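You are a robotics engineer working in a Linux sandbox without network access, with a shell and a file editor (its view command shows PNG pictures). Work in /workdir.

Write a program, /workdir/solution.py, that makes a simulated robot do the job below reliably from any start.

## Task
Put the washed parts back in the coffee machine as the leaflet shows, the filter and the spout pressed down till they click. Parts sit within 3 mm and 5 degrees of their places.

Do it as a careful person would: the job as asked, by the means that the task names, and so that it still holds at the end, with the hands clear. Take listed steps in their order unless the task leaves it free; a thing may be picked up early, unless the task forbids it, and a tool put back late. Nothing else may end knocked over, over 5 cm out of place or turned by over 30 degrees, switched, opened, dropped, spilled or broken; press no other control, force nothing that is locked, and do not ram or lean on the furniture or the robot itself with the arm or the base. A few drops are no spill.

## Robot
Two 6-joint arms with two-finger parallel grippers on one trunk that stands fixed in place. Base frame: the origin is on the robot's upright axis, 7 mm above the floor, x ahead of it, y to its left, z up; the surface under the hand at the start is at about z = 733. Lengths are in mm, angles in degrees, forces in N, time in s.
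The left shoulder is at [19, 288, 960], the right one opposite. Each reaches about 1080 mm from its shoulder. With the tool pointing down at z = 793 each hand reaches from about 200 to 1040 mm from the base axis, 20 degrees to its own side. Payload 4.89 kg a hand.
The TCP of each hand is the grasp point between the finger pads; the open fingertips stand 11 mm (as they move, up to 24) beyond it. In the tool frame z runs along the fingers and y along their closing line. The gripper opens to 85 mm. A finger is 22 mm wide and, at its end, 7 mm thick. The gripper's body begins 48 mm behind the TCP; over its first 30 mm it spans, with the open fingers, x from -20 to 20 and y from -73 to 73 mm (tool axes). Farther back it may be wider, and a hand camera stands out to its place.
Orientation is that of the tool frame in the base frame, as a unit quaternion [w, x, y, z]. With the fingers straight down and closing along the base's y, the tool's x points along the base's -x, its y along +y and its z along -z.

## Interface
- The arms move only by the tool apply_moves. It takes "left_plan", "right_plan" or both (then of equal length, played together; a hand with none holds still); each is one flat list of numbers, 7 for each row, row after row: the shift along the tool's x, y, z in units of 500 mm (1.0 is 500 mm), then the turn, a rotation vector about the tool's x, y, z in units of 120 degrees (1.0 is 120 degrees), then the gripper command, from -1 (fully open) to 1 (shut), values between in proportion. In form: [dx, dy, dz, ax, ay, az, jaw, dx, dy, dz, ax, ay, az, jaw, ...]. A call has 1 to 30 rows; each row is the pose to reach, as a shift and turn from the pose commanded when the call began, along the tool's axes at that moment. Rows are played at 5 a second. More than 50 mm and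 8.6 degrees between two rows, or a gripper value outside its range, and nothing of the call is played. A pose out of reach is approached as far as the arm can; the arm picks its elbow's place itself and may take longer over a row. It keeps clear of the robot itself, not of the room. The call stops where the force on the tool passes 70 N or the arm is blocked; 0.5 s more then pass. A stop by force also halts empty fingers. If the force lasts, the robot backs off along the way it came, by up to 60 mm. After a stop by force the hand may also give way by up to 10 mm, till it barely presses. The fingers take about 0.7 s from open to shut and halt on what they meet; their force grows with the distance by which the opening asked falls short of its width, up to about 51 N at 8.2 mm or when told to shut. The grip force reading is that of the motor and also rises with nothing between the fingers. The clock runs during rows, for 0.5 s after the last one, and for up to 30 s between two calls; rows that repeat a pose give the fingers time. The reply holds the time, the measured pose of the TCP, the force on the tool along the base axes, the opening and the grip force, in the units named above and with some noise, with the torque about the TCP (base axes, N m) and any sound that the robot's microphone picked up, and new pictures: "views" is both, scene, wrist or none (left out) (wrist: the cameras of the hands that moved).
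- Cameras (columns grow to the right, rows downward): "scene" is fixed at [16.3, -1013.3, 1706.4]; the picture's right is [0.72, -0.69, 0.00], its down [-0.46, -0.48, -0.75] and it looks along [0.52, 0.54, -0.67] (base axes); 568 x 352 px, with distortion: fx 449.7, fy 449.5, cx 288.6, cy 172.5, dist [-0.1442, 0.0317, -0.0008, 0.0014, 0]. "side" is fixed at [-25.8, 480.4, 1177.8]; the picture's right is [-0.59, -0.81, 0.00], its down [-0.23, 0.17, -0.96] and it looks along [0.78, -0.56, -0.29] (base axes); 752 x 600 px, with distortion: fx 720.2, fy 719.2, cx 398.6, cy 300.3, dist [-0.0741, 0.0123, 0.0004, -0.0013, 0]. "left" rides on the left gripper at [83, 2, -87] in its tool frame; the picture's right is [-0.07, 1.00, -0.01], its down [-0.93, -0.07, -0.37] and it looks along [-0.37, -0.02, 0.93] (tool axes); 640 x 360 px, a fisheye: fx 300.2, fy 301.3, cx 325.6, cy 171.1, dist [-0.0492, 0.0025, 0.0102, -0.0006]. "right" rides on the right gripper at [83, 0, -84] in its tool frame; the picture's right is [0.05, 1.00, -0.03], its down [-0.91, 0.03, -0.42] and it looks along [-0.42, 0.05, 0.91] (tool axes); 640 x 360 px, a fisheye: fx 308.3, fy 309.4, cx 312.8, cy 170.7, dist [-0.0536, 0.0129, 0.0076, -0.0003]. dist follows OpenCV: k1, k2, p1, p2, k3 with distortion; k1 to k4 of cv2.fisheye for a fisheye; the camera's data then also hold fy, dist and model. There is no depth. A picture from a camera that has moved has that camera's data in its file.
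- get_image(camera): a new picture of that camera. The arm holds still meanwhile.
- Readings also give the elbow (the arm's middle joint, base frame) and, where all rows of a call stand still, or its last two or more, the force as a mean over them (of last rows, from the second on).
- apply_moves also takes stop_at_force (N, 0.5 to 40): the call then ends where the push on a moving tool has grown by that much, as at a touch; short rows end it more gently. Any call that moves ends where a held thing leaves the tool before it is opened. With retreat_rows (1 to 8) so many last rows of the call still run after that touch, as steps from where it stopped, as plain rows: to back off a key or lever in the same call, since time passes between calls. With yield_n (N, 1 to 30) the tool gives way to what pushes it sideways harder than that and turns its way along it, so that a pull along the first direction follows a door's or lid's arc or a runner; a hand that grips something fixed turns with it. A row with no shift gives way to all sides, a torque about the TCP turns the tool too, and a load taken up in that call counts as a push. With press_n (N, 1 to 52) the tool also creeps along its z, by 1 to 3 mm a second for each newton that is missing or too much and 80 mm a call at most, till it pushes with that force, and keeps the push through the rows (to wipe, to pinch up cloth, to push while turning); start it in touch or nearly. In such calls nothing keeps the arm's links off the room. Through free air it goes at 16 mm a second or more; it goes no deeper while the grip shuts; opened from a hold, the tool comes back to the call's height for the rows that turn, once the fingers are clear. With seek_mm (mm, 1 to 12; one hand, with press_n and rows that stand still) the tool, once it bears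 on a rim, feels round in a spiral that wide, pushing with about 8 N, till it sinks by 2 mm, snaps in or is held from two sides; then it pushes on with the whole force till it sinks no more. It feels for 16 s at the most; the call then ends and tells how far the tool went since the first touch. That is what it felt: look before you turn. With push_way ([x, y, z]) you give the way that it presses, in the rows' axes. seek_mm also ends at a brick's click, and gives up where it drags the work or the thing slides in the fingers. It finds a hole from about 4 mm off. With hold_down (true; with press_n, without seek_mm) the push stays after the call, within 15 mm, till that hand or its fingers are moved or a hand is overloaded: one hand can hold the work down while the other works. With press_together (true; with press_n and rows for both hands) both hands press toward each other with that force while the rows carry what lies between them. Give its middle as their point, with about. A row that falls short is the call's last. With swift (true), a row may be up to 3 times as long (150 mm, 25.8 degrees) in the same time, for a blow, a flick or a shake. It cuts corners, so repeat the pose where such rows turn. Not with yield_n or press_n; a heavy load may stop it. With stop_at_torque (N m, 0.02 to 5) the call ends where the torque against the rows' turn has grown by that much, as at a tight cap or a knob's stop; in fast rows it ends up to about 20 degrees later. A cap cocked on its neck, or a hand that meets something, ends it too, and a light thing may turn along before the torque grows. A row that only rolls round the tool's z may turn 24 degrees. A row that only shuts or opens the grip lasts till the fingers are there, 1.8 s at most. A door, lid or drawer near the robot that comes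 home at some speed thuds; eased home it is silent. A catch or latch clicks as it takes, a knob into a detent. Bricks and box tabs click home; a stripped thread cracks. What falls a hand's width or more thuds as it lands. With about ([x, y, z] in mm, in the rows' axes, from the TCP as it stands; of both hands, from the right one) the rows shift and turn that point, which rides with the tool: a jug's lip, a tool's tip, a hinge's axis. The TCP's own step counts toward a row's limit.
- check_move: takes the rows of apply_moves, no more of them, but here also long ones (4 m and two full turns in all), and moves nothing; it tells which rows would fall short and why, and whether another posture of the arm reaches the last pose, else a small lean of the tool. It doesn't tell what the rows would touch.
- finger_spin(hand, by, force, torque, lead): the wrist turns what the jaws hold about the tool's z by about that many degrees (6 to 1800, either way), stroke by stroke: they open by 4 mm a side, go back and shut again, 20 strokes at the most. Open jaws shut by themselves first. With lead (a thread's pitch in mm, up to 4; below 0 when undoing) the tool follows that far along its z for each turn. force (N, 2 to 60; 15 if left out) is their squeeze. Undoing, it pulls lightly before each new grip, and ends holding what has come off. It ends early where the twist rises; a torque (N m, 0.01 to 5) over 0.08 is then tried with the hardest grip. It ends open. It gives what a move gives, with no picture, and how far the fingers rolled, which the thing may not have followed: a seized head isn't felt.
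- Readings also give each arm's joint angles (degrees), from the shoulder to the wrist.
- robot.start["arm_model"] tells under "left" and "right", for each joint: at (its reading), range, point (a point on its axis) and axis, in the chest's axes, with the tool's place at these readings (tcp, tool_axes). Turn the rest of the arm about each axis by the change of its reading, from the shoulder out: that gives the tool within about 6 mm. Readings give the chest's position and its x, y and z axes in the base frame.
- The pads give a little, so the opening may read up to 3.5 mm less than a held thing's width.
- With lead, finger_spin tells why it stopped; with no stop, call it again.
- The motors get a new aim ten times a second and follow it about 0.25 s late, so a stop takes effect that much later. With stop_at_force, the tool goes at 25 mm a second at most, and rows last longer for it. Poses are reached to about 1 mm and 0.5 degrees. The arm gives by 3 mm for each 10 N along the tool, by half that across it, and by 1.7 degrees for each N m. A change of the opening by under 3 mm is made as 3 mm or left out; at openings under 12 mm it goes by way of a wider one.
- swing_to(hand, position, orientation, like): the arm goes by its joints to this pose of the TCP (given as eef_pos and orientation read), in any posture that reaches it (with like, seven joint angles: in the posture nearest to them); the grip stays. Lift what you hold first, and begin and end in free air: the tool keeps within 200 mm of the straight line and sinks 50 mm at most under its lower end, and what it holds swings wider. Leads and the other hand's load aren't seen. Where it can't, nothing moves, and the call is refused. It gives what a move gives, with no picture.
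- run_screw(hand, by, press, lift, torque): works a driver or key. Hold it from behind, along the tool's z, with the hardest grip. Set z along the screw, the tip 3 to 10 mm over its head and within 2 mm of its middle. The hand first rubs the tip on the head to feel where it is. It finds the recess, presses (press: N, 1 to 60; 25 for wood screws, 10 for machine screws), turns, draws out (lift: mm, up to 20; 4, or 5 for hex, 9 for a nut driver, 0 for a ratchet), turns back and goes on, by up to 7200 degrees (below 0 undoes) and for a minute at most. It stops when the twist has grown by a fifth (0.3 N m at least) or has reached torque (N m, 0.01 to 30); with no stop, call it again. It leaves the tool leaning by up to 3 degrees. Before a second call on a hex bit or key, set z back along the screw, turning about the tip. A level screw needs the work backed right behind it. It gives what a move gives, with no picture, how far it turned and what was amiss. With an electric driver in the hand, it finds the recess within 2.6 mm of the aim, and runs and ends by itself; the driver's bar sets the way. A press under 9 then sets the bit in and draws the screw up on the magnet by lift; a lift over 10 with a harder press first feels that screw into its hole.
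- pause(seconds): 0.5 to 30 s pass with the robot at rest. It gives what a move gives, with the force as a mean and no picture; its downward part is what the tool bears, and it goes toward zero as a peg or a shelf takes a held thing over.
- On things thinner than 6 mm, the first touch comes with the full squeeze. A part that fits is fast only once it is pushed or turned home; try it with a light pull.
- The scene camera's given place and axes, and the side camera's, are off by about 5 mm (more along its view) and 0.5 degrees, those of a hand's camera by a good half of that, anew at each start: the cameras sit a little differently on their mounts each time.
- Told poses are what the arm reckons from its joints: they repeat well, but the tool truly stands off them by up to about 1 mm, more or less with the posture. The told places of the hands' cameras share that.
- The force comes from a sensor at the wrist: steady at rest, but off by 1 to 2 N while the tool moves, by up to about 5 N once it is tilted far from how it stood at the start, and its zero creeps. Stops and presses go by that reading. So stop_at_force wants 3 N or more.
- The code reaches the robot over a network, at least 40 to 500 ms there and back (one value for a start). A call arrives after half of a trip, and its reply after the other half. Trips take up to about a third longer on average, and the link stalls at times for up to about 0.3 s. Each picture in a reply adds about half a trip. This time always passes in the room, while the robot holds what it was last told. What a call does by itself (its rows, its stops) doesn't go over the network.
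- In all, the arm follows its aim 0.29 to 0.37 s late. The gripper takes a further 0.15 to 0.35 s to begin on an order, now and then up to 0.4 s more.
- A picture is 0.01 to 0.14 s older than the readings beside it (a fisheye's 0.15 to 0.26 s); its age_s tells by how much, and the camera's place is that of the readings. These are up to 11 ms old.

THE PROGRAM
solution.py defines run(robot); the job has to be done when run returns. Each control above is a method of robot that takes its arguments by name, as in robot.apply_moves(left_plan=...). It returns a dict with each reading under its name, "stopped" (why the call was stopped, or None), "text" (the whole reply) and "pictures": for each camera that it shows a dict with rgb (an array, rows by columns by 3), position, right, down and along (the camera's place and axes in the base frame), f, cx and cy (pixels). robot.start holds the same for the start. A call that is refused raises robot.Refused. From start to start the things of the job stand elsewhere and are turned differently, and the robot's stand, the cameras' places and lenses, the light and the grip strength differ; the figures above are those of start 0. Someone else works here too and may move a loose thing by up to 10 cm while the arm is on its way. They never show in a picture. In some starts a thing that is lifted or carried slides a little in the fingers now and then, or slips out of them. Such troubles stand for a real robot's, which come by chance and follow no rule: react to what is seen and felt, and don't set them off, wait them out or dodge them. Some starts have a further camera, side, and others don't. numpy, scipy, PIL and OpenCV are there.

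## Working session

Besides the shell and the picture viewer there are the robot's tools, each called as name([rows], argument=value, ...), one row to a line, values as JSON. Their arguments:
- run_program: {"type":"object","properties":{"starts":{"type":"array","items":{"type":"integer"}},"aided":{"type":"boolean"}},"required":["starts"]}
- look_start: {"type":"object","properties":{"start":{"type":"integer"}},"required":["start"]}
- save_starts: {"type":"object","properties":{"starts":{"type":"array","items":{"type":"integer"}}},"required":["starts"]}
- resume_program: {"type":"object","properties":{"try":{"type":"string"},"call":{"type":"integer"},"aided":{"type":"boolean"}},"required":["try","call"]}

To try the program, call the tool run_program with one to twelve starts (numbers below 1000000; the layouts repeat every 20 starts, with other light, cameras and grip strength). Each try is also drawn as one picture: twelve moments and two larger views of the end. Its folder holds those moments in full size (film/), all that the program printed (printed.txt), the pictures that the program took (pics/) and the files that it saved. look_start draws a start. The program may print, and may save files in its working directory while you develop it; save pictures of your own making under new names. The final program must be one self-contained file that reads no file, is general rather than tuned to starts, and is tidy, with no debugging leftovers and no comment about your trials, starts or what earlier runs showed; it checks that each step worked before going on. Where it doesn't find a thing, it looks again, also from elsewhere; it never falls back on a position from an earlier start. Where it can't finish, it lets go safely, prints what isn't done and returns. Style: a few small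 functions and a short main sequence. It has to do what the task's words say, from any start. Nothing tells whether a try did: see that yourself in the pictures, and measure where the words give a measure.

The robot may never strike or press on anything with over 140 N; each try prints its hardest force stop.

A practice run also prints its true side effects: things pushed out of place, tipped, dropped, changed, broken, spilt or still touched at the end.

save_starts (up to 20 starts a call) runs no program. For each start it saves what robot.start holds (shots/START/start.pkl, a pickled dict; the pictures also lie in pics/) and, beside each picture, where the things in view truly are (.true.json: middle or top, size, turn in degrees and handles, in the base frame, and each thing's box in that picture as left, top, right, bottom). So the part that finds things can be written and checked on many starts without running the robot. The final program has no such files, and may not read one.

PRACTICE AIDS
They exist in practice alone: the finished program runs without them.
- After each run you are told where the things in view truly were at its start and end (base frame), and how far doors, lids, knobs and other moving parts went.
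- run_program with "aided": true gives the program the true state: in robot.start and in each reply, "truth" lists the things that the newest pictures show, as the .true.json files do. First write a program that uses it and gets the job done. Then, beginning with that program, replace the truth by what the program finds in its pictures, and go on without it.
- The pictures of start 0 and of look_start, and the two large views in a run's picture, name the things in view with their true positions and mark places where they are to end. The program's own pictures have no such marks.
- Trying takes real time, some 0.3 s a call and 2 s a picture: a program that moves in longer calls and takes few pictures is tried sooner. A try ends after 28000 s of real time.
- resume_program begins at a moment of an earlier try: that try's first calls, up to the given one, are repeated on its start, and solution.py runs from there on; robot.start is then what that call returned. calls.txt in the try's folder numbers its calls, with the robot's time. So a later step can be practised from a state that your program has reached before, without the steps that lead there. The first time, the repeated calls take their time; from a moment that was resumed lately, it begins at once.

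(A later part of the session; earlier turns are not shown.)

```bash
cd /workdir && cat src/e_planning.py src/f_robot.py
```

```text
# ---------------------------------------------------------------- planning

BACK_OFF = shift(-55 * Z)
LIFT = shift(25 * Z)
ROOMY = 25


class Scene:
    """Where things are believed to be."""

    def __init__(self):
        self.poses, self.counter = {}, COUNTER + 50
        self.footholds, self.border = [], np.array([[0, 0, 1e3]])

    def things(self, *but):
        return [(SHAPES[name], pose) for name, pose in self.poses.items() if name not in but]

    def middle(self, name):
        return carry(self.poses[name], SHAPES[name].centre)[0]

    def goal(self, name):
        """The pose that a part is to have, turned like the machine."""
        part = PARTS[name]
        return nearest(self.poses[part.base] @ shift(part.seat) @ likes(name), self.poses['machine'])

    def widen_border(self):
        self.footholds += [self.middle(name)[:2] for name in self.poses]
        self.border = ConvexHull([*self.footholds, *carry(self.poses['machine'], SHAPES['machine'].middle)[:, :2]]).equations

    def outside(self, points):
        """How far points lie beyond the stretch of counter that the job's things stand on."""
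        return (points[..., :2] @ self.border[:, :2].T + self.border[:, 2]).max(-1)

    def gaps(self, middles, radii, things, limit=ROOMY):
        gaps = np.zeros(middles.shape[:-1]) + radii + limit
        for shape, pose in things:
            near = norm(middles - carry(pose, shape.centre), axis=-1) < shape.radius + gaps
            gaps[near] = np.minimum(gaps[near], shape.distance(carry(inv(pose), middles[near])))
        return gaps - radii

    def clearance(self, middles, radii, *but):
        """How far sets of balls stay from the counter, from the known things and from the clutter around them."""
        ground = self.counter + np.clip(self.outside(middles) - 110, 0, 115)
        return np.minimum(self.gaps(middles, radii, self.things(*but)), middles[..., 2] - ground - radii).min(-1)

    def overlaps(self, name, pose):
        """Whether a part at this pose would share much of its room with another thing."""
        return np.mean(self.gaps(carry(pose, SHAPES[name].points), 0, self.things(name)) < 2) > .05

    def free_spots(self, name):
        """Roomy places on the counter for a part, each with the room to spare."""
        grid = np.stack(np.meshgrid(range(400, 1100, 15), range(-800, 600, 15), self.counter), -1).reshape(-1, 3)
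        room = self.gaps(grid[:, None] + [8 * Z, 50 * Z], 0, self.things(name), 120).min(1)
        room = np.minimum(room, 30 - self.outside(grid)) - SHAPES[name].radius
        while room.max() > 5:
            spot = grid[room.argmax()]
            yield spot, room.max()
            room[norm(grid - spot, axis=1) < 70] = 0


def likes(name, count=24):
    """The turns that leave a part looking the same; so many of them for a round one."""
    return turn(Z, np.linspace(0, 360, PARTS[name].symmetry or count, endpoint=False))


def nearest(poses, model):
    return poses[(poses * model)[:, :3, :3].sum((1, 2)).argmax()]


@lru_cache
def rests(name, firmness=0):
    """The ways in which a part can lie on the counter, upright first, with its weight that far within its foot."""
    shape = SHAPES[name]
    cloud = np.stack(np.meshgrid(*np.linspace(shape.low, shape.high, 50).T), -1).reshape(-1, 3)
    balance = cloud[shape.tone_at(cloud) != AIR].mean(0)
    faces = ConvexHull(shape.points - balance).equations
    found = []
    for down in [-Z, *faces[np.argsort(-faces[:, 3]), :3]]:
        tip = aligned(down, -Z)
        height = ((shape.points - balance) @ down).max()
        foot = carry(inv(tip), firmness * turn(Z, np.arange(0, 360, 45))[:, :3, 0] - height * Z)
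        stable = (foot @ faces[:, :3].T + faces[:, 3]).max() < .05
        if stable and all((rest @ likes(name) @ np.r_[down, 0])[:, 2].min() > -.95 for rest in found):
            found.append(shift(height * Z) @ tip @ shift(-balance))
    return np.array(found)


@dataclass
class Grasp:
    pose: np.ndarray  # of the tool, in the part's frame
    width: int
    cost: float


def pad_pose(hold, lean, flip, on_corner=False):
    """The tool's pose with the last 22 mm of the pads, or else their leading corner, right over a hold's point."""
    *point, bearing, width = hold
    hand = turn(Z, bearing) @ turn(Y, lean) @ POINTING_DOWN @ turn(Z, flip)
    corner = hand[:3, :3] @ [11 * np.sign(round(hand[2, 0] * (hand[2, 2] - 1e-3), 6)), 0, 11]
    return shift(point - corner * (1 if on_corner else Z)) @ hand @ shift((11 - fingertip(width)) * Z)


@lru_cache
def grasps(name, tight):
    """The ways to hold a part; the more of the pads bears on it, and the nearer its middle, the cheaper."""
    shape, found = SHAPES[name], []
    leans = np.union1d(range(-170, 181, 10), np.arange(-60, 60, 2.5) * tight)
    for hold, lean, flip in product(PARTS[name].holds, leans, (0, 180)):
        pose, width, tip = pad_pose(hold, lean, flip), hold[4], fingertip(hold[4])
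        pad = np.array(list(product(range(-10, 11, 2), [width / 2 - 1, 1 - width / 2], tip - np.arange(1, 36, 2))))
        touch, balls = pad[shape.tone_at(carry(pose, pad)) != AIR], hand_balls(width + 2)
        if len(touch) > 22 and (shape.distance(carry(pose, balls[:, :3])) - balls[:, 3]).min() > 0:
            found.append(Grasp(pose, width, (2 + norm(hold[:2]) / 10) / norm(touch.std(0)[::2]) + 30 / len(touch)))
    return found


def reach_cost(hand, tools, entries):
    """How awkward it is to work at these tool poses, and the joint angles there, backed off and at the entries."""
    joints = joint_angles(hand, np.array([tools, tools @ BACK_OFF, entries]))
    margin = joint_margin(joints).min(0)
    feasible = (margin > 2) & (np.ptp(joints, axis=0).max(-1) < 60)
    return np.where(feasible, 5 * (1 + tools[..., 2, 2]) + 8 / (5 + abs(margin)), np.inf), joints


class Station:
    """A place where a part is taken or put: its equally good poses there, where it comes in from for each, and how
    much the fingers open. costs holds, by hand, grasp and pose, what handling it there takes."""

    def __init__(self, choices, poses, entries, slack=16, extra=0):
        self.poses, self.slack, self.extra, self.checked = poses, slack, extra, False
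        self.choices, self.entries = choices, entries
        self.rate(lambda middles, radii: 2, 0, range(0))

    def rate(self, clearance, least, openings):
        held = np.array([grasp.pose for grasp in self.choices])[:, None]
        tools, entries = self.poses @ held, self.entries @ held
        widths, own = np.array([(grasp.width, grasp.cost) for grasp in self.choices]).T[..., None] + 0 * tools[..., 0, 0]
        self.costs = np.full((2, *widths.shape), np.inf)
        for (hand, row), width in product(zip(SIDE, self.costs), np.unique(widths)):
            chosen = (widths == width) & (tools[..., 2, 2] < -.3)
            cost, joints = reach_cost(hand, tools[chosen], entries[chosen])
            clear = np.where(np.isfinite(cost), ROOMY if openings else 2., -1.)
            for angles, opening in zip(joints[[0, 0, 1, 2]], openings):
                open_ = clear > least
                balls = arm_balls(hand, angles[open_], hand_balls(min(85, width + opening)))
                clear[open_] = np.minimum(clear[open_], clearance(*balls))
            row[chosen] = cost + (own + self.extra)[chosen] + np.where(clear > least, 4 / (2 + abs(clear)), np.inf)

    def check(self, scene, name, least):
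        self.checked = True
        self.rate(lambda *balls: scene.clearance(*balls, name), least, (self.slack, 6, self.slack, 6))


def cheapest_chain(costs):
    """Stations and grasps by turns that lead from station 0 to station 1."""
    links = sparse.csr_matrix(np.nan_to_num(costs, posinf=0))
    onward = dijkstra(sparse.bmat([[None, links], [links.T, None]]), indices=1, return_predecessors=True)[1]
    chain = [0]
    while onward[chain[-1]] >= 0:
        chain.append(onward[chain[-1]])
    return chain[::2], [node - len(costs) for node in chain[1::2]]


def plan(scene, name):
    """The next move of a part toward its seat, if need be by way of the counter: the hand, the grasp, the part's
    pose as taken, its pose as put down, and whether that is the seat."""
    part, goal = PARTS[name], scene.goal(name)
    for tight in (False, True):
        choices, least, turns = grasps(name, tight), .5 if tight else 2.5, likes(name, 72 if tight else 24)
        here, seats = scene.poses[name] @ likes(name), goal @ turns
        entries, extra = shift(goal[:3, :3] @ part.entry) @ seats, 0
        if tight and not part.button:
            seats, entries = np.vstack([seats, shift(part.mouth[2] * .55 * Z) @ seats]), np.vstack([entries] * 2)
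            extra = np.repeat([0, .5], len(turns))
        stations = [Station(choices, here, LIFT @ here), Station(choices, seats, entries, 7, extra)]
        for rest in rests(name, 0 if tight else 5):
            for (spot, room), yaw in product(scene.free_spots(name), range(0, 360 // (part.symmetry or 12), 30)):
                poses = shift(spot) @ turn(Z, yaw) @ rest @ likes(name)
                stations.append(Station(choices, poses, LIFT @ poses, extra=10 / (10 + room)))
            while True:
                chain, links = cheapest_chain(np.array([station.costs.min(-1).ravel() for station in stations]))
                unchecked = [stations[k] for k in chain if not stations[k].checked]
                if not unchecked:
                    break
                for station in unchecked:
                    station.check(scene, name, least)
            if links:
                side, index = divmod(links[0], len(choices))
                taken, put = (stations[k].poses[stations[k].costs[side, index].argmin()] for k in chain[:2])
                plan.tight = tight
                return list(SIDE)[side], choices[index], taken, put, chain[1] == 1
            if not all(np.isfinite(station.costs).any() for station in stations[:2]):
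                break
    raise Trouble(f'no way to take the {name} to its seat')


def ladder(hand, pose):
    """Joint angles for a pose and for rungs above it, the tool leaning outward where the arm is too short."""
    hinge = unit(np.cross(pose[:3, 3] - SHOULDER * [1, SIDE[hand], 1], Z))
    rungs = shift(pose[:3, 3] + np.arange(0, 400, 30)[:, None, None] * Z)
    joints = joint_angles(hand, rungs @ turn(hinge, np.arange(0, 60, 2)) @ shift(-pose[:3, 3]) @ pose)
    return [row[margin > 0][0] for row, margin in zip(joints, joint_margin(joints)) if margin.max() > 0]


def route(scene, hand, start, end, balls, *but):
    """Joint angles at the corners of a way up, across and down that keeps clear of things."""
    ups, downs = ladder(hand, start), ladder(hand, end)
    for i, j in sorted(product(range(len(ups)), range(len(downs))), key=lambda pair: sum(pair) + max(pair)):
        corners = ups[0], ups[i], downs[j], downs[0]
        path = np.vstack([np.linspace(a, b, 2 + int(norm((b - a) * [1, 1, .6, .4, .3, .15])))
                          for a, b in zip(corners, corners[1:])])
        middles, radii = arm_balls(hand, path, balls)
        clear = scene.clearance(middles, radii, *but)
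        needed = [min(clear[k] / 2, clear[k] - 1) + norm((middles - middles[k])[:, 0, :2], axis=1) / 5 for k in (0, -1)]
        if (clear >= np.minimum(np.minimum(*needed), ROOMY - 1)).all():
            route.last = i, j
            return corners
    raise Trouble('no clear way')


# ---------------------------------------------------------------- moving

ROW_UNITS = np.repeat([500, 120], 3)
PARKED = {hand: shift([480, 400 * side, 1100]) @ turn(Y, -20) @ POINTING_DOWN for hand, side in SIDE.items()}


def camera_pose(picture):
    pose = shift(picture['position'])
    pose[:3, :3] = Rotation.from_matrix(np.transpose([picture[k] for k in ('right', 'down', 'along')])).as_matrix()
    return pose


def rows_between(start, end, step, angle):
    change = untwist(inv(start) @ end)
    return max(norm(change[:3]) / step, norm(change[3:]) / angle)


class Arm:
    """One arm. While it holds a part, load is its name and held its pose in the tool's frame."""

    def __init__(self, robot, hand):
        self.robot, self.hand, self.reply = robot, hand, robot.start
        self.opening, self.load, self.held = self.width, None, None
        self.camera_error = np.eye(4)
        self.mount = inv(self.pose) @ camera_pose(robot.start['pictures'].get(hand) or self.picture())

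    def reading(self, name):
        return self.reply[f'{self.hand}_{name}']

    @property
    def pose(self):
        axes = Rotation.from_quat(np.roll(self.reading('orientation'), -1))
        return twist(np.r_[self.reading('eef_pos'), axes.as_rotvec(degrees=True)])

    @property
    def width(self):
        return int(np.clip(round(self.reading('grip_width')), 0, 85))

    def play(self, poses, **options):
        """Move the tool through the poses, and tell whether something stopped it."""
        for first in range(0, len(poses), 28):
            batch = [*poses[first:first + 28]]
            rows = [[*untwist(inv(self.pose) @ pose) / ROW_UNITS, 1 - self.opening / 42.5] for pose in batch + batch[-1:] * 2]
            try:
                self.reply = self.robot.apply_moves(**{f'{self.hand}_plan': np.ravel(rows).round(7).tolist()}, **options)
            except self.robot.Refused as refusal:
                raise Trouble(refusal)
            if self.load and 'left the tool' in str(self.reply['stopped']):
                name, self.load = self.load, None
                raise Lost(name, carry(self.pose @ self.held, SHAPES[name].centre)[0])
            if self.reply['stopped']:
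                return True
        return False

    def slide(self, target, step=5, force=8):
        """Go straight to a pose, and tell whether the tool met something on the way."""
        changes = np.linspace(0, untwist(inv(self.pose) @ target), int(rows_between(self.pose, target, step, 3)) + 2)
        return self.play(self.pose @ twist(changes[1:]), stop_at_force=force)

    def follow(self, corners):
        """Go by the joints from corner to corner, easing in and out."""
        poses = []
        for a, b in zip(corners, corners[1:]):
            marks = arm_frames(self.hand, np.linspace(a, b, 9))[-1]
            count = int(8 * max(rows_between(*pair, 46, 7.8) for pair in zip(marks, marks[1:]))) + 1
            speeds = np.convolve(np.ones(count), np.ones(min(count, 3)))
            poses += [*arm_frames(self.hand, a + np.outer(speeds.cumsum() / speeds.sum(), b - a))[-1]]
        if self.play(poses) or norm((self.pose - poses[-1])[:3, 3]) > 8:
            raise Trouble(f'the {self.hand} arm was held up')

    def grip(self, opening):
        self.opening = min(opening, 85)
        self.play([self.pose] * 2)

    def picture(self):
        self.play([self.pose], views='wrist')
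        return self.reply['pictures'][self.hand]


class Cell(Scene):
    """The scene with the robot in it."""

    def __init__(self, robot):
        super().__init__()
        self.robot, self.arms = robot, {hand: Arm(robot, hand) for hand in SIDE}

    def travel(self, arm, target):
        """Take a hand and its load to a pose through free air, with the other arm out of the way."""
        other = self.arms[OTHER[arm.hand]]
        if target is not PARKED[arm.hand] and norm(other.pose - PARKED[other.hand]) > 10:
            self.travel(other, PARKED[other.hand])
        balls = hand_balls(max(arm.width, arm.opening))
        if arm.load:
            balls = np.vstack([balls, np.pad(carry(arm.held, SHAPES[arm.load].points[::3]), ((0, 0), (0, 1)))])
        arm.follow(route(self, arm.hand, arm.pose, target, balls, arm.load))

    def park(self):
        for arm in self.arms.values():
            self.travel(arm, PARKED[arm.hand])

    def view(self, arm):
        picture = arm.picture()
        hands = [(finger_shape(each.width), each.pose) for each in self.arms.values()]
        return View(picture, arm.hand, camera_pose(picture) @ arm.camera_error, hands)

    def stance(self, arm, eye, target):
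        """A free tool pose at which the hand's camera looks from eye to target, or None."""
        tools = shift(eye) @ aligned(Z, unit(target - eye)) @ turn(Z, np.arange(0, 360, 10)) @ inv(arm.mount)
        joints = joint_angles(arm.hand, tools)
        tools, joints = tools[joint_margin(joints) > 8], joints[joint_margin(joints) > 8]
        tools = tools[self.clearance(*arm_balls(arm.hand, joints, hand_balls(85))) > ROOMY - 1]
        return min(tools, key=itemgetter((2, 2)), default=None)

    def view_from(self, arm, tool):
        self.travel(arm, tool)
        arm.opening = 85
        return self.view(arm)

    def look(self, arm, eye, target):
        """A view of target from as near to eye as the arm can bring its camera."""
        inward = unit((SHOULDER * [1, SIDE[arm.hand], 1] - eye) * [1, 1, 0])
        for back, up in sorted(product(range(0, 400, 25), range(0, 200, 25)), key=norm):
            tool = self.stance(arm, eye + back * inward + up * Z, target)
            if tool is not None:
                return self.view_from(arm, tool)
        raise Trouble('no place to look from')

    def look_round(self, arm, points, distance, count, *but):
        """Views of some points, from directions that show many of them and differ widely."""
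        middle, choices = points.mean(0), []
        for bearing, slant, further in product(range(0, 360, 30), (15, 35, 55), (1, 1.4, 2)):
            way = (turn(Z, bearing) @ turn(Y, slant))[:3, 2]
            tool = self.stance(arm, middle + further * distance * way, middle)
            if tool is not None:
                shown = in_sight(middle + further * distance * way, points, self.things(*but)).mean()
                choices.append((way, tool, (shown + .1) / further))
        ways, tools, merits = map(np.array, zip(*choices))
        novelty = 1
        for _ in range(count):
            novelty = np.minimum(novelty, norm(ways - unit((arm.pose @ arm.mount)[:3, 3] - middle), axis=1))
            effort = np.array([rows_between(arm.pose, tool, 46, 7.8) for tool in tools])
            yield self.view_from(arm, tools[(merits * novelty / (40 + effort)).argmax()])
```

```bash
cd /workdir && cat src/g_finding.py src/h_handling.py src/i_main.py dev/hooks.py
```

```text
# ---------------------------------------------------------------- finding things

# Eyes and targets of the left hand's round over the counter, with x toward the machine; the right one's mirrors it.
TOUR = np.array([[(560, 420, 410), (760, 380, 0)], [(540, 150, 410), (740, 110, 0)], [(640, 130, 310), (860, 20, 50)],
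                 [(780, 130, 350), (780, 110, 0)], [(900, 220, 350), (860, 130, 0)], [(880, 450, 350), (850, 380, 0)],
                 [(700, 330, 380), (900, 280, 0)]])
SEEN = .33


def reddest_place(views):
    grid = np.stack(np.meshgrid(range(500, 1150, 5), range(-900, 700, 5), COUNTER + 110), -1)[:, :, 0]
    votes = sum(sample(np.float32(v.image[..., 0] > 1.7 * v.image[..., 1] + 3), v.project(grid)) for v in views)
    return grid.reshape(-1, 3)[ndimage.gaussian_filter(votes ** 2, 7).argmax()] - 110 * Z


def facing(place):
    """The frame at the height of a place whose x runs from the robot's axis toward it."""
    return shift(place[2] * Z) @ turn(Z, np.degrees(np.arctan2(place[1], place[0])))


def tour(cell, frame):
    return [cell.look(arm, *carry(frame, stop * [1, SIDE[hand], 1])) for hand, arm in cell.arms.items() for stop in TOUR]


def best_match(name, views, sweep, rest, yaws, count, things=(), spread=ON_COUNTER):
    """The best likeness of a large thing in a sweep, and its pose."""
    shape = SHAPES[name]
    poses = [fit(shape, pose, views, things, spread, reaches=(10, 8, 6, 4, 3))
             for pose in sweep.candidates(shape, rest, yaws, count)]
    return max(((likeness(shape, pose, views, things), pose) for pose in poses), key=itemgetter(0))


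def find_machine(cell):
    """Look the counter over till the machine is found, and set the cameras and the heights right by it."""
    cell.park()
    views = [cell.view(arm) for arm in cell.arms.values()]
    for swing in (0, 15, -15):
        views += tour(cell, facing(reddest_place(views)) @ turn(Z, swing))
        sweep = Sweep(views, shift(reddest_place(views)), (260, 260))
        machine = best_match('machine', views, sweep, shift(-67 * Y), np.arange(0, 360, 4), 3, (), UPRIGHT)[1]
        machine = calibrate(machine, views, UPRIGHT)[0]
        if likeness(SHAPES['machine'], machine, views) > .45:
            break
    else:
        raise Trouble('the machine was not found')
    cell.poses['machine'], cell.counter = machine, machine[2, 3] + 10
    top = carry(machine, MACHINE_TOP)[0]
    machine = shift((push(cell, 'machine', top, 3) - top[2]) * Z) @ machine
    cell.poses['machine'], errors = calibrate(machine, views, ON_COUNTER)
    cell.counter = machine[2, 3]
    for hand, arm in cell.arms.items():
        arm.camera_error = errors[hand]
    return views


def locate(scene, names, views, sweep, ways):
    """Place parts where the views bear out most of their edges, no two in one spot; ways gives their rests."""
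    for name in names:
        scene.poses.pop(name, None)
    finds, things = [], scene.things()
    for name in names:
        shape = SHAPES[name]
        for rest in ways(name):
            yaws = np.arange(0, 360 / (PARTS[name].symmetry or 60) if abs(rest[2, 2]) > .99 else 360, 6)
            for pose in sweep.candidates(shape, rest, yaws, 7):
                middle = carry(pose, shape.centre)
                near = sorted(views, key=lambda v: (not v.unhidden(middle, things)[0], norm(v.eye - middle)))[:8]
                pose = fit(shape, pose, near, things, reaches=(4, 3, 2))
                score = likeness(shape, pose, near, things)
                if score > SEEN:
                    finds.append(((score - .25) * len(shape.edges(inv(rest)[:3] @ [300, 400, 900, 1])[0]), name, pose))
    for _, name, pose in sorted(finds, key=itemgetter(0), reverse=True):
        if name not in scene.poses and not scene.overlaps(name, pose):
            scene.poses[name] = pose


def as_washed(name):
    return rests(name)[:2 if name == 'filter' else 1]


def survey(cell):
    """Find the machine, the leaflet and the parts."""
    views = find_machine(cell)
    frame = facing(cell.poses['machine'][:3, 3])
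    sweep = Sweep(views, frame @ shift(1050 * X), (250, 700))
    score, leaflet = best_match('leaflet', views, sweep, turn(X, -30), np.arange(-150, -30, 1.5), 8, cell.things())
    if score > .5:
        cell.poses['leaflet'] = leaflet
    locate(cell, PARTS, views, Sweep(views, frame @ shift(830 * X), (340, 660)), as_washed)
    cell.widen_border()


def search(cell, name, place):
    """Find a part again, however it lies: first around a place, then all over the counter."""
    cell.poses.pop(name, None)
    place = np.r_[place[:2], cell.counter]
    arm = cell.arms['left' if place[1] > 0 else 'right']
    ring = facing(place) @ turn(Z, np.array([-100, -150, 150, 100]))
    views = [cell.look(arm, place + offset, place + 20 * Z) for offset in (330 * Z, *(ring[:, :3, :3] @ [220, 0, 220]))]
    locate(cell, [name], views, Sweep(views, shift(place), (200, 200)), rests)
    if name not in cell.poses:
        frame = facing(cell.poses['machine'][:3, 3])
        views = tour(cell, frame)
        locate(cell, [name], views, Sweep(views, frame @ shift(850 * X), (360, 700)), rests)
    if name not in cell.poses:
        raise Lost(name, place)
    cell.widen_border()


# ---------------------------------------------------------------- handling

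IN_HAND = (4, .5, 4, .7, 4, .7)
DRIFT = (.2, .2, .12, .02, .02, .02)
FIRM = (.15, .15, .08, .1, .1, .1)
IN_SEAT = (.15, .15, .02, .01, .01, .1)


def push(cell, name, point, force):
    """Press down on a point of a thing with shut fingertips; gives the height at which they came to bear."""
    choices = [Grasp(pad_pose((0, 0, 0, 0, 0), lean, flip, on_corner=True), 0, 0)
               for lean, flip in product(range(0, 60, 5), (0, 180))]
    poses = shift(point) @ turn(Z, np.arange(0, 360, 10))
    station = Station(choices, poses, LIFT @ poses, slack=0)
    station.check(cell, name, .5)
    side, index, k = np.unravel_index(station.costs.argmin(), station.costs.shape)
    if np.isinf(station.costs.min()):
        raise Trouble(f'no way to press on the {name}')
    arm, tool = cell.arms[list(SIDE)[side]], poses[k] @ choices[index].pose
    arm.opening = 0
    cell.travel(arm, LIFT @ tool)
    arm.slide(shift(5 * Z) @ tool)
    arm.slide(shift(-(8 + force / 2) * Z) @ tool, 1, force)
    height = (arm.pose @ inv(choices[index].pose))[2, 3]
    arm.slide(LIFT @ tool, force=30)
    return height


def confirm(cell, arm, name, pose):
    """The pose of a loose part as the hand's camera shows it now."""
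    shape, views, things = SHAPES[name], [cell.view(arm)], cell.things(name)
    pose = fit(shape, pose, views, things, reaches=(10, 6, 4, 3, 2))
    if likeness(shape, pose, views, things) < SEEN:
        raise Lost(name, cell.middle(name))
    cell.poses[name] = pose
    return pose


def pick(cell, arm, name, grasp, pose):
    """Close in on a part, making sure at each stage that it is still there, and lift it."""
    arm.opening = min(85, grasp.width + 16)
    cell.travel(arm, pose @ grasp.pose @ BACK_OFF)
    pose = confirm(cell, arm, name, pose)
    try:
        if arm.slide(pose @ grasp.pose @ shift(-35 * Z)) or arm.slide(pose @ grasp.pose, force=6):
            raise Lost(name, cell.middle(name))
        pose = confirm(cell, arm, name, pose)
        arm.slide(pose @ grasp.pose)
        arm.grip(0)
        if abs(arm.width - grasp.width) > 4:
            raise Lost(name, cell.middle(name))
    except Trouble:
        arm.grip(max(arm.width, grasp.width + 16))
        arm.slide(arm.pose @ BACK_OFF, force=30)
        raise
    arm.load, arm.held = name, inv(arm.pose) @ cell.poses.pop(name)
    arm.slide(LIFT @ arm.pose, force=20)


def track(cell, arm):
    """Take a view and see in it how the load now sits in the fingers."""
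    view, shape, things = cell.view(arm), SHAPES[arm.load], cell.things()
    pads = arm.pose @ shift((fingertip(arm.width) - 8) * Z)
    firm = fit(shape, arm.pose @ arm.held, [view], things, FIRM, pads, (4, 3, 2))
    slid = fit(shape, arm.pose @ arm.held, [view], things, IN_HAND, pads, (12, 8, 6, 4, 3, 2))
    gain = likeness(shape, slid, [view], things) - likeness(shape, firm, [view], things)
    arm.held = inv(arm.pose) @ (slid if gain > .12 else firm)
    return view


def seat_shift(cell, name, view, things):
    """How far the seat of a part appears moved in a view: the arm and the camera are never quite where they say."""
    machine, base = cell.poses['machine'], PARTS[name].base
    moved = fit(SHAPES['machine'], machine, [view], things + cell.things('machine'), DRIFT, view.pose) @ inv(machine)
    if base != 'machine':
        moved = fit(SHAPES[base], moved @ cell.poses[base], [view], things + cell.things(base), IN_SEAT) @ inv(cell.poses[base])
    return moved


def release(cell, arm, slack):
    cell.poses[arm.load], arm.load = arm.pose @ arm.held, None
    arm.grip(max(arm.width + slack, 12))
    arm.slide(arm.pose @ BACK_OFF, force=20)


def set_down(cell, arm, pose):
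    """Put the load on the counter."""
    cell.travel(arm, LIFT @ pose @ inv(arm.held))
    track(cell, arm)
    arm.slide(shift(4 * Z) @ pose @ inv(arm.held), force=5) or arm.slide(shift(-6 * Z) @ pose @ inv(arm.held), 1, 3)
    name = arm.load
    release(cell, arm, 16)
    cell.poses[name] = pose


def aim(cell, arm, pose):
    """The tool pose that brings the load to a pose in its seat, as the camera shows the two now."""
    before = arm.held
    view = track(cell, arm)
    moved = seat_shift(cell, arm.load, view, [(SHAPES[arm.load], arm.pose @ arm.held)])
    print('  hand', untwist(arm.held @ inv(before)), 'seat', untwist(inv(pose) @ moved @ pose), 'like %.2f' % likeness(SHAPES[arm.load], arm.pose @ arm.held, [view], cell.things()))
    return moved @ pose @ inv(arm.held)


def seat(cell, arm, pose):
    """Bring the load to its seat by eye, and ease it in by feel."""
    name, part = arm.load, PARTS[arm.load]
    early = pose[:3, 3] - cell.goal(name)[:3, 3]
    entry, mouth = np.array([part.entry, part.mouth]) @ cell.poses['machine'][:3, :3].T - early
    out = cell.poses['machine'][:3, :3] @ unit(np.array(part.mouth)).round()
    depth = mouth @ out
    cell.travel(arm, shift(entry) @ pose @ inv(arm.held))
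    for attempt in range(3):
        target = aim(cell, arm, pose)
        arm.slide(shift(entry) @ target)
        arm.slide(shift(mouth + 7 * out) @ target)
        target = aim(cell, arm, pose)
        arm.slide(shift(mouth + 2 * out) @ target, 2)
        off = lambda: untwist(inv(target @ arm.held) @ arm.pose @ arm.held)
        print('  mouth', off(), end='')
        arm.slide(shift(mouth - (depth + 4) * out) @ target, 2, 7)
        print(' in', off(), end='')
        if (arm.pose - target)[:3, 3] @ out > 2:
            arm.play([arm.pose], press_n=10, seek_mm=4, push_way=(-out @ arm.pose[:3, :3]).tolist())
            print(' SEEK', off(), str(arm.reply['stopped'])[29:60], end='')
        print()
        if (arm.pose - target)[:3, 3] @ out < np.clip(depth / 2, 2.5, 4):
            break
        arm.slide(shift((depth + 4 - (arm.pose - target)[:3, 3] @ out) * out) @ arm.pose, force=20)
        arm.slide(shift(entry) @ target)
    else:
        raise Trouble(f'the {name} does not go in')
    release(cell, arm, 7)
    inspect(cell, arm, name)


def inspect(cell, arm, name):
    """See from three sides how a part truly lies in its seat."""
    shape, goal, machine = SHAPES[name], cell.goal(name), cell.poses['machine']
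    views = [cell.view(arm), *cell.look_round(arm, carry(goal, shape.points), 170, 2, name)]
    for view in views:
        view.pose = machine @ inv(fit(SHAPES['machine'], machine, [view], cell.things('machine'), DRIFT, view.pose)) @ view.pose
    seen = fit(shape, goal, views, cell.things(name), (1, 1, 1, 1, 1, 1))
    print('  seen', untwist(inv(goal) @ seen), 'like %.2f %.2f' % tuple(likeness(shape, p, views, cell.things(name)) for p in (goal, seen)))
def install(cell, name):
    if name == 'spout':
        search(cell, name, cell.middle(name))
    for attempt in range(7):
        hand, grasp, taken, put, final = plan(cell, name)
        arm = cell.arms[hand]
        try:
            pick(cell, arm, name, grasp, taken)
            (seat if final else set_down)(cell, arm, put)
            if final:
                cell.poses[name] = cell.goal(name)
                if PARTS[name].button:
                    point = carry(cell.poses[name], np.array(PARTS[name].button))[0]
                    print(' pressed', push(cell, name, point, 40) - point[2])
                return
        except Lost as lost:
            print(lost)
            search(cell, lost.name, lost.place)
        except Trouble as trouble:
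            print(trouble)
            if arm.load:
                set_down(cell, arm, taken)
    raise Trouble(name)


def run(robot):
    cell = Cell(robot)
    survey(cell)
    for name in PARTS:
        try:
            install(cell, name)
        except Trouble as trouble:
            print('GIVEN UP', trouble)
    cell.park()
# appended to development builds: logging only
import pickle as _pk, time as _tm, sys as _sys, traceback as _tb
np.set_printoptions(precision=1, suppress=True, linewidth=200)
_log = open('log.txt', 'w'); _print = print; _st = dict(n=0, k=0, t=0, truth={})
def print(*a, **k): _print(*a, **k, file=_log, flush=True)
_NAMES = dict(bin='capsule bin', tray='drip tray', grid='cup grid', tank='water tank', filter='water filter', tank_lid='tank lid', jug='milk frother jug', whisk='frother whisk', frother_lid='frother lid', holder='capsule holder', spout='coffee spout', machine='coffee machine')
class _Robot:
    def __init__(s, r): s.r, s.start, s.Refused = r, r.start, r.Refused; s.f = open('replies.txt', 'w')
    def apply_moves(s, **k):
        t0 = _tm.time(); r = s.r.apply_moves(**k); _st['k'] += _tm.time() - t0; _st['n'] += 1; _st['t'] = r['time']; h = 'left' if 'left_plan' in k else 'right'
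        if r.get('truth'): _st['truth'] = {t['name']: t for t in r['truth']}
        who = '/'.join(f.name for f in _tb.extract_stack()[-5:-2])
        extra = [l for l in r['text'].split('\n') if not l.startswith(('left_', 'right_', 'time', 'chest', 'left joints', 'right joints')) and 'joints allow' not in l]
        _print(_st['n'], r['time'], '(%.1f)' % (_tm.time() - t0), who, {a: b for a, b in k.items() if 'plan' not in a}, r[h + '_eef_pos'], 'F', r[h + '_contact_force'], 'w', r[h + '_grip_width'], 'elbow', r[h + '_joint angles'][3], *extra, file=s.f, flush=True)
        for l in extra:
            if 'heard' in l or 'left the tool' in l or 'its limit' in l: print(f' [#{_st["n"]} {l[:60]}]')
        return r
def _state(c): return dict(poses=dict(c.poses), counter=c.counter, footholds=c.footholds, border=c.border, other={k: v for k, v in vars(c).items() if k not in ('robot', 'arms')}, arms={h: {k: v for k, v in vars(a).items() if k not in ('robot', 'reply')} for h, a in c.arms.items()})
_view = Cell.view
def _v(c, arm):
    v = _view(c, arm)
    _pk.dump(dict(_state(c), pic=v.picture, hand=arm.hand, pose=v.pose, tools={h: (a.width, a.pose) for h, a in c.arms.items()}, truth=_st['truth'], who='/'.join(f.name for f in _tb.extract_stack()[-4:-1])), open(f'v{_st["n"]:04d}.pkl', 'wb'))
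    return v
Cell.view = _v
_plan = plan
def plan(c, n):
    _pk.dump(_state(c), open(f's{_st["n"]:04d}.pkl', 'wb')); r = _plan(c, n); h, g, a, b, last = r[:5]; tl = lambda T: round(np.degrees(np.arccos(np.clip(-(T @ g.pose)[2, 2], -1, 1))))
    print(f'#{_st["n"]} t{_st["t"]:.0f} {n} {h} w{g.width} tilt {tl(a)}>{tl(b)}', 'seat' if last is True else b[:3, 3].round()); return r
_search = search
def search(c, n, *p):
    k = _st['n']; _search(c, n, *p); print(f' search #{k}', n, c.middle(n), 'up', c.poses[n][2, :3], _err(n, c.poses[n]))
def _err(n, P):
    t = _st['truth'].get(_NAMES[n])
    if not t: return ''
    return f"ERR {(carry(P, SHAPES[n].centre)[0] - t['centre']) @ P[:3, :3]} tilt {np.degrees(np.arccos(np.clip(P[2, 2], -1, 1))):.0f}/{t['tilt']}"
_track = track
def track(c, a, *p):
    v = _track(c, a, *p); print(f'  #{_st["n"]}', _err(a.load, a.pose @ a.held), end=''); return v
_inspect = inspect
def inspect(c, a, n):
    r = _inspect(c, a, n); print('  goal', _err(n, c.goal(n))); return r
_survey = survey
def survey(c):
    _survey(c); print('survey', _err('machine', c.poses['machine']), 'counter %.1f' % c.counter, 'missing', set(SHAPES) - set(c.poses))
_run = run
def run(robot):
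    t0 = _tm.time()
    try: _run(_Robot(robot))
    except Exception: print(_tb.format_exc()[-900:])
    print('calls', _st['n'], 'sim', _st['t'], 'real', round(_tm.time() - t0), 'in calls', round(_st['k']))
```

View /workdir/start0/pics/000_side.png

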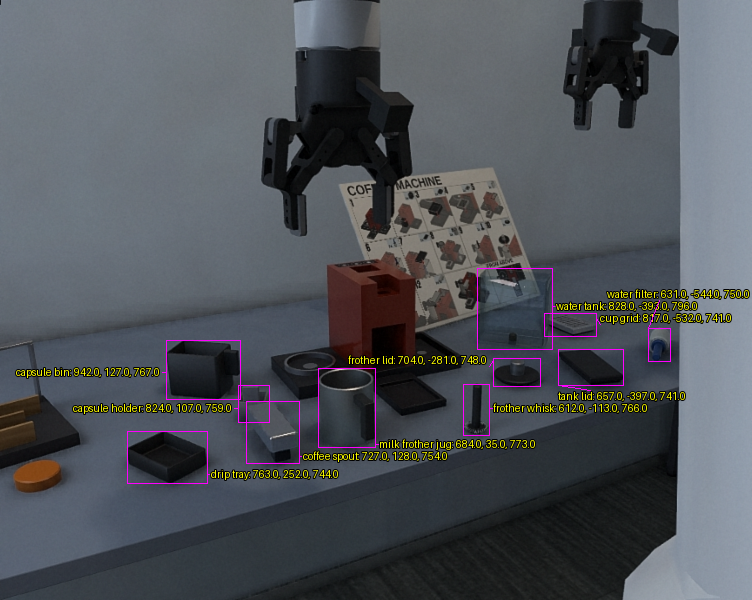

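```bash
cd /workdir && ls runs | tail -30 && ls runs/018_start5 | head -20 && cat dev/off.py dev/ds.py dev/ed.py dev/lg.sh dev/rp.sh dev/sv.py dev/p1.py dev/d5.py dev/fake.py
```

```text
009_start6
010_start1
010_start10
010_start2
010_start3
010_start4
010_start5
010_start7
010_start8
010_start9
011_start11
011_start12
011_start13
011_start14
011_start15
011_start16
011_start17
011_start18
011_start19
013_start1
013_start4
014_start1
015_start1
016_start1
017_start2
017_start3
018_start0
018_start4
018_start5
018_start6
calls.txt
film
film.png
log.txt
pics
printed.txt
replies.txt
s0037.pkl
s0057.pkl
s0071.pkl
s0094.pkl
s0119.pkl
s0143.pkl
s0163.pkl
s0164.pkl
s0212.pkl
s0232.pkl
s0246.pkl
s0270.pkl
s0295.pkl
"""offline helpers: load src as a module, survey data as Views, truth as poses"""
import glob,pickle,sys,time
exec(''.join(open(f).read() for f in sorted(glob.glob('/workdir/src/*.py'))))
import base as B
from viz import sheet,lab,gam
NAMES=dict(bin='capsule bin',tray='drip tray',grid='cup grid',tank='water tank',filter='water filter',tank_lid='tank lid',jug='milk frother jug',whisk='frother whisk',frother_lid='frother lid',holder='capsule holder',spout='coffee spout',machine='coffee machine')
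def true_pose(n,t):
    R=turn(Z,t['yaw'])@turn(Y,t['tilt']); return shift(t['centre'])@R@shift(-SHAPES[n].centre)
def survey_data(s):
    d=pickle.load(open(glob.glob(f'/workdir/runs/0[01]?_start{s}/survey.pkl')[0],'rb'))
    V=[View(c,c['hand'],B.cam_pose(c),[(finger_shape(85),c['tool']),(finger_shape(85),c['other'])]) for c in d['pics']]
    return d,V
def yaw_of(T): return np.degrees(np.arctan2(T[1,0],T[0,0]))
def draw(v,items,size=360,pad=14,things=()):
    uv=[v.outline(s,T,things)[1] for s,T in items]; u2=v.project(carry(items[0][1],items[0][0].points)).clip(0,[640,360])
    m=(u2.min(0)+u2.max(0))/2; k=size/(np.ptp(u2,axis=0).max()+2*pad)
    im=cv2.warpAffine(gam(v.picture['rgb']),np.c_[np.eye(2)*k,size/2-m*k],(size,size),flags=cv2.INTER_CUBIC)
    for u,col in zip(uv,[(0,255,0),(255,0,0),(255,255,0),(0,255,255)]*9):
        for p in (u-m)*k+size/2: cv2.circle(im,tuple(int(round(x*16)) for x in np.clip(p,-999,9999)),9,col,-1,cv2.LINE_AA,4)
    return im
np.set_printoptions(precision=2,suppress=True,linewidth=200)
def calibrated(s):
    d,V=survey_data(s); M,err=pickle.load(open(f'/workdir/dev/cal_{s}.pkl','rb'))
    for v in V: v.pose=v.pose@err[v.hand]
    return d,V,M
def load_view(run,k):
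    d=pickle.load(open(glob.glob(f'/workdir/runs/{run}/v{k:04d}.pkl')[0],'rb'))
    return d,View(d['pic'],d['hand'],d['pose'],[(finger_shape(w),T) for w,T in d['tools'].values()])
def scene_from(d):
    sc=Scene(); vars(sc).update(d['other']); sc.poses=dict(d['poses']); return sc
class FakeArm(Arm):
    pose=None; width=None
    def __init__(s,d,h): vars(s).update(d['arms'][h]); s.width,s.pose=d['tools'][h]
def cell_from(d):
    c=Cell.__new__(Cell); Scene.__init__(c); vars(c).update(d['other']); c.poses=dict(d['poses']); c.arms={h:FakeArm(d,h) for h in SIDE}; return c
"""index of saved views"""
from off import *
import os
def index(pat,who):
    out=[]
    for f in sorted(glob.glob(f'/workdir/runs/{pat}/v*.pkl')):
        d=pickle.load(open(f,'rb'))
        if d['who'].endswith(who): out.append((f.split('/')[-2],int(f[-8:-4]),d['arms'][d['hand']]['load']))
    return out
import glob
def F(k): return glob.glob(f'/workdir/src/{k}_*.py')[0] if len(k)==1 else '/workdir/'+k
def sub(k,a,b):
    f=F(k); s=open(f).read(); assert s.count(a)==1,(f,s.count(a),a); open(f,'w').write(s.replace(a,b))
def between(k,a,b,new):
    """replace from the start of a up to the start of b (None: end of file)"""
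    f=F(k); s=open(f).read(); i=s.index(a); j=len(s) if b is None else s.index(b,i+1); open(f,'w').write(s[:i]+new+s[j:])
#!/bin/bash
sed -E 's/\[ +/[/g; s/ +\]/]/g; s/ +/ /g; s/-0\.([] ])/0\1/g; s/([0-9])\.([] ])/\1\2/g; s/([ [-])0\./\1./g' /workdir/runs/$1/log.txt | cut -c1-${2:-240}
#!/bin/bash
awk -v a=$2 -v b=$3 '$1>=a && $1<=b' /workdir/runs/$1/replies.txt | sed -E "s/ \([0-9.]+\)//; s/stop_at_force/saf/; s/\{'views': 'wrist'\}//; s/\((left|right) hand\)//; s/the force on the tool changed.*/guard/; s/'push_way': \[[^]]*\]//; s/[{}',]//g; s/; the commanded.*//" | cut -c1-${4:-200}
"""sv.py RUN scale call call ... : saved views with the believed outlines (green; load in red)"""
from off import *
ims=[]; z=float(sys.argv[2])
for k in map(int,sys.argv[3:]):
    d,v=load_view(sys.argv[1],abs(k)); im=cv2.resize(gam(v.picture['rgb'],.6),None,fx=z,fy=z,interpolation=cv2.INTER_CUBIC)
    it=[(SHAPES[n],T,(0,255,0)) for n,T in d['poses'].items()]+[(SHAPES[a['load']],d['tools'][h][1]@a['held'],(255,0,0)) for h,a in d['arms'].items() if a['load']]
    for S,T,col in it*(k>0):
        for p in (v.outline(S,T,[x[:2] for x in it if x[0] is not S])[1]+.5)*z-.5: cv2.circle(im,tuple(int(round(x*16)) for x in p),int(4*z),col,-1,cv2.LINE_AA,4)
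    ims.append(lab(im,f"{k} {d['who'][-24:]}"))
sheet(ims,max(1,min(len(ims),int(3/z))),'a.png')
from off import *
import os
PARK={h: shift([480, 380 * s, 1100]) @ turn(Y, -20) @ POINTING_DOWN for h, s in SIDE.items()}
def scene_of(s):
    d=pickle.load(open(glob.glob(f'/workdir/runs/0[01]?_start{s}/survey.pkl')[0],'rb')); M,err=pickle.load(open(f'/workdir/dev/cal_{s}.pkl','rb'))
    sc=Scene(); sc.poses={n:true_pose(n,d['truth'][NAMES[n]]) for n in PARTS}; sc.counter=M[2,3]; sc.poses['machine']=M
    for n in PARTS: sc.poses[n][2,3]+=sc.counter-carry(sc.poses[n],SHAPES[n].points)[:,2].min()
    L=d['truth']['coffee machine leaflet']; sc.poses['leaflet']=shift(L['centre'])@turn(Z,L['yaw'])@turn(X,-30)@shift([0,-15,-160])
    sc.border=ConvexHull([sc.middle(n)[:2] for n in sc.poses]).equations
    return sc
tilt=lambda T: round(np.degrees(np.arccos(np.clip(-T[2,2],-1,1))))
if __name__=='__main__':
  if len(sys.argv)<2:
    for n in PARTS: print(n,len(grasps(n,False)),sorted({(g.width,round(float(g.cost),1)) for g in grasps(n,False)})[::3],-rests(n)[:,2,:3].round(1).ravel(),len(rests(n,5)))
  for s in map(int,sys.argv[1:]):
    sc=scene_of(s); t0=time.time(); out=[]; at=dict(PARK)
    for n in PARTS:
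        o=n[:6]+':'
        try:
            for k in range(4):
                h,g,a,b,last=plan(sc,n); o+='*'*plan.tight+f'{h[0].upper()}{g.width}/{tilt(a@g.pose)}'+(f'>{tilt(b@g.pose)}' if tilt(a@g.pose)!=tilt(b@g.pose) else '')
                route(sc,h,at[h],a@g.pose@BACK_OFF,hand_balls(min(85,g.width+16)))
                P=carry(inv(g.pose),SHAPES[n].points[::3])
                route(sc,h,LIFT@a@g.pose,(shift(sc.goal(n)[:3,:3]@PARTS[n].entry) if last else LIFT)@b@g.pose,np.vstack([hand_balls(g.width),np.c_[P,0*P[:,0]]]),n)
                o+='(%d,%d)'%route.last; at=dict(PARK); at[h]=b@g.pose@BACK_OFF; sc.poses[n]=b
                if last: break
        except Trouble as e: o+='!!'+str(e)[:8]; sc.poses[n]=sc.goal(n); at=dict(PARK)
        if '*' in o or '!' in o or k>0 or os.environ.get('ALL'): out.append(o)
    print(s,*out,round(time.time()-t0),flush=True)
from off import *
cv2.setNumThreads(1)
for s in map(int,sys.argv[1:]):
    d,V,M=calibrated(s); t0=time.time(); sc=Scene(); sc.poses['machine']=M; F=facing(M[:3,3])
    red=[round(norm((reddest_place(W)-carry(M,np.array([0,67,0]))[0])[:2])) for W in (V[:2],V)]
    score,L=best_match('leaflet',V,Sweep(V,F@shift(1050*X),(250,700)),turn(X,-30),np.arange(-150,-30,1.5),8,sc.things())
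    if score>.5: sc.poses['leaflet']=L
    locate(sc,PARTS,V,Sweep(V,F@shift(830*X),(340,660)),as_washed); out=[]
    for n in PARTS:
        if n not in sc.poses: out.append(n+' MISSING'); continue
        tr=true_pose(n,d['truth'][NAMES[n]]); e=untwist(inv(tr)@nearest(sc.poses[n]@likes(n,360),tr))
        if norm(e[:2])>3.5 or norm(e[3:])>3: out.append(f'{n} {e.round()}')
    S=SHAPES['spout']; tr=true_pose('spout',d['truth'][NAMES['spout']]); T=nearest(sc.poses['spout']@turn(Z,np.array([0,180])),tr)
    print(s,round(likeness(SHAPES['machine'],M,V),2),round(score,2),*out,[round(likeness(S,P,V,sc.things('spout'))*1000) for P in (T,T@turn(Z,180))],round(time.time()-t0),flush=True)
"""kinematic stand-in: replays the survey pictures, just to catch coding errors"""
from off import *
import os
s=int(sys.argv[1]); d,V,M=calibrated(s)
class R:
    class Refused(Exception): pass
    start=pickle.load(open(f'/workdir/shots/{s}/start.pkl','rb')); st=dict(start); n=0; rows=0
    def apply_moves(s,**k):
        h='left' if 'left_plan' in k else 'right'; rows=np.reshape(k[h+'_plan'],(-1,7)); assert len(rows)<=30 and np.isfinite(rows).all()
        P=np.array([np.eye(4),*twist(rows[:,:6]*ROW_UNITS)]); D=np.array([untwist(inv(a)@b) for a,b in zip(P,P[1:])])
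        assert norm(D[:,:3],axis=1).max()<50 and norm(D[:,3:],axis=1).max()<8.6,(norm(D[:,:3],axis=1).max(),norm(D[:,3:],axis=1).max())
        T=B.read_pose(s.st,h)@P[-1]; s.st=dict(s.st); s.st[h+'_eef_pos']=T[:3,3]; s.st[h+'_orientation']=np.roll(Rotation.from_matrix(T[:3,:3]).as_quat(),1); s.st['stopped']=None
        s.st[h+'_grip_width']=(1-rows[-1,6])*42.5; R.n+=1; R.rows+=len(rows)
        return s.st
c=Cell(R()); c.park(); _look=c.look
def lk(arm,eye,t):
    v=_look(arm,eye,t); print((arm.pose@arm.mount)[:3,3].round()-eye.round(),end=''); return v
c.look=lk; tour(c,facing(M[:3,3])); c.poses['machine']=M; c.counter=M[2,3]+10; push(c,'machine',carry(M,MACHINE_TOP)[0],3); print(R.n,R.rows/5)
```

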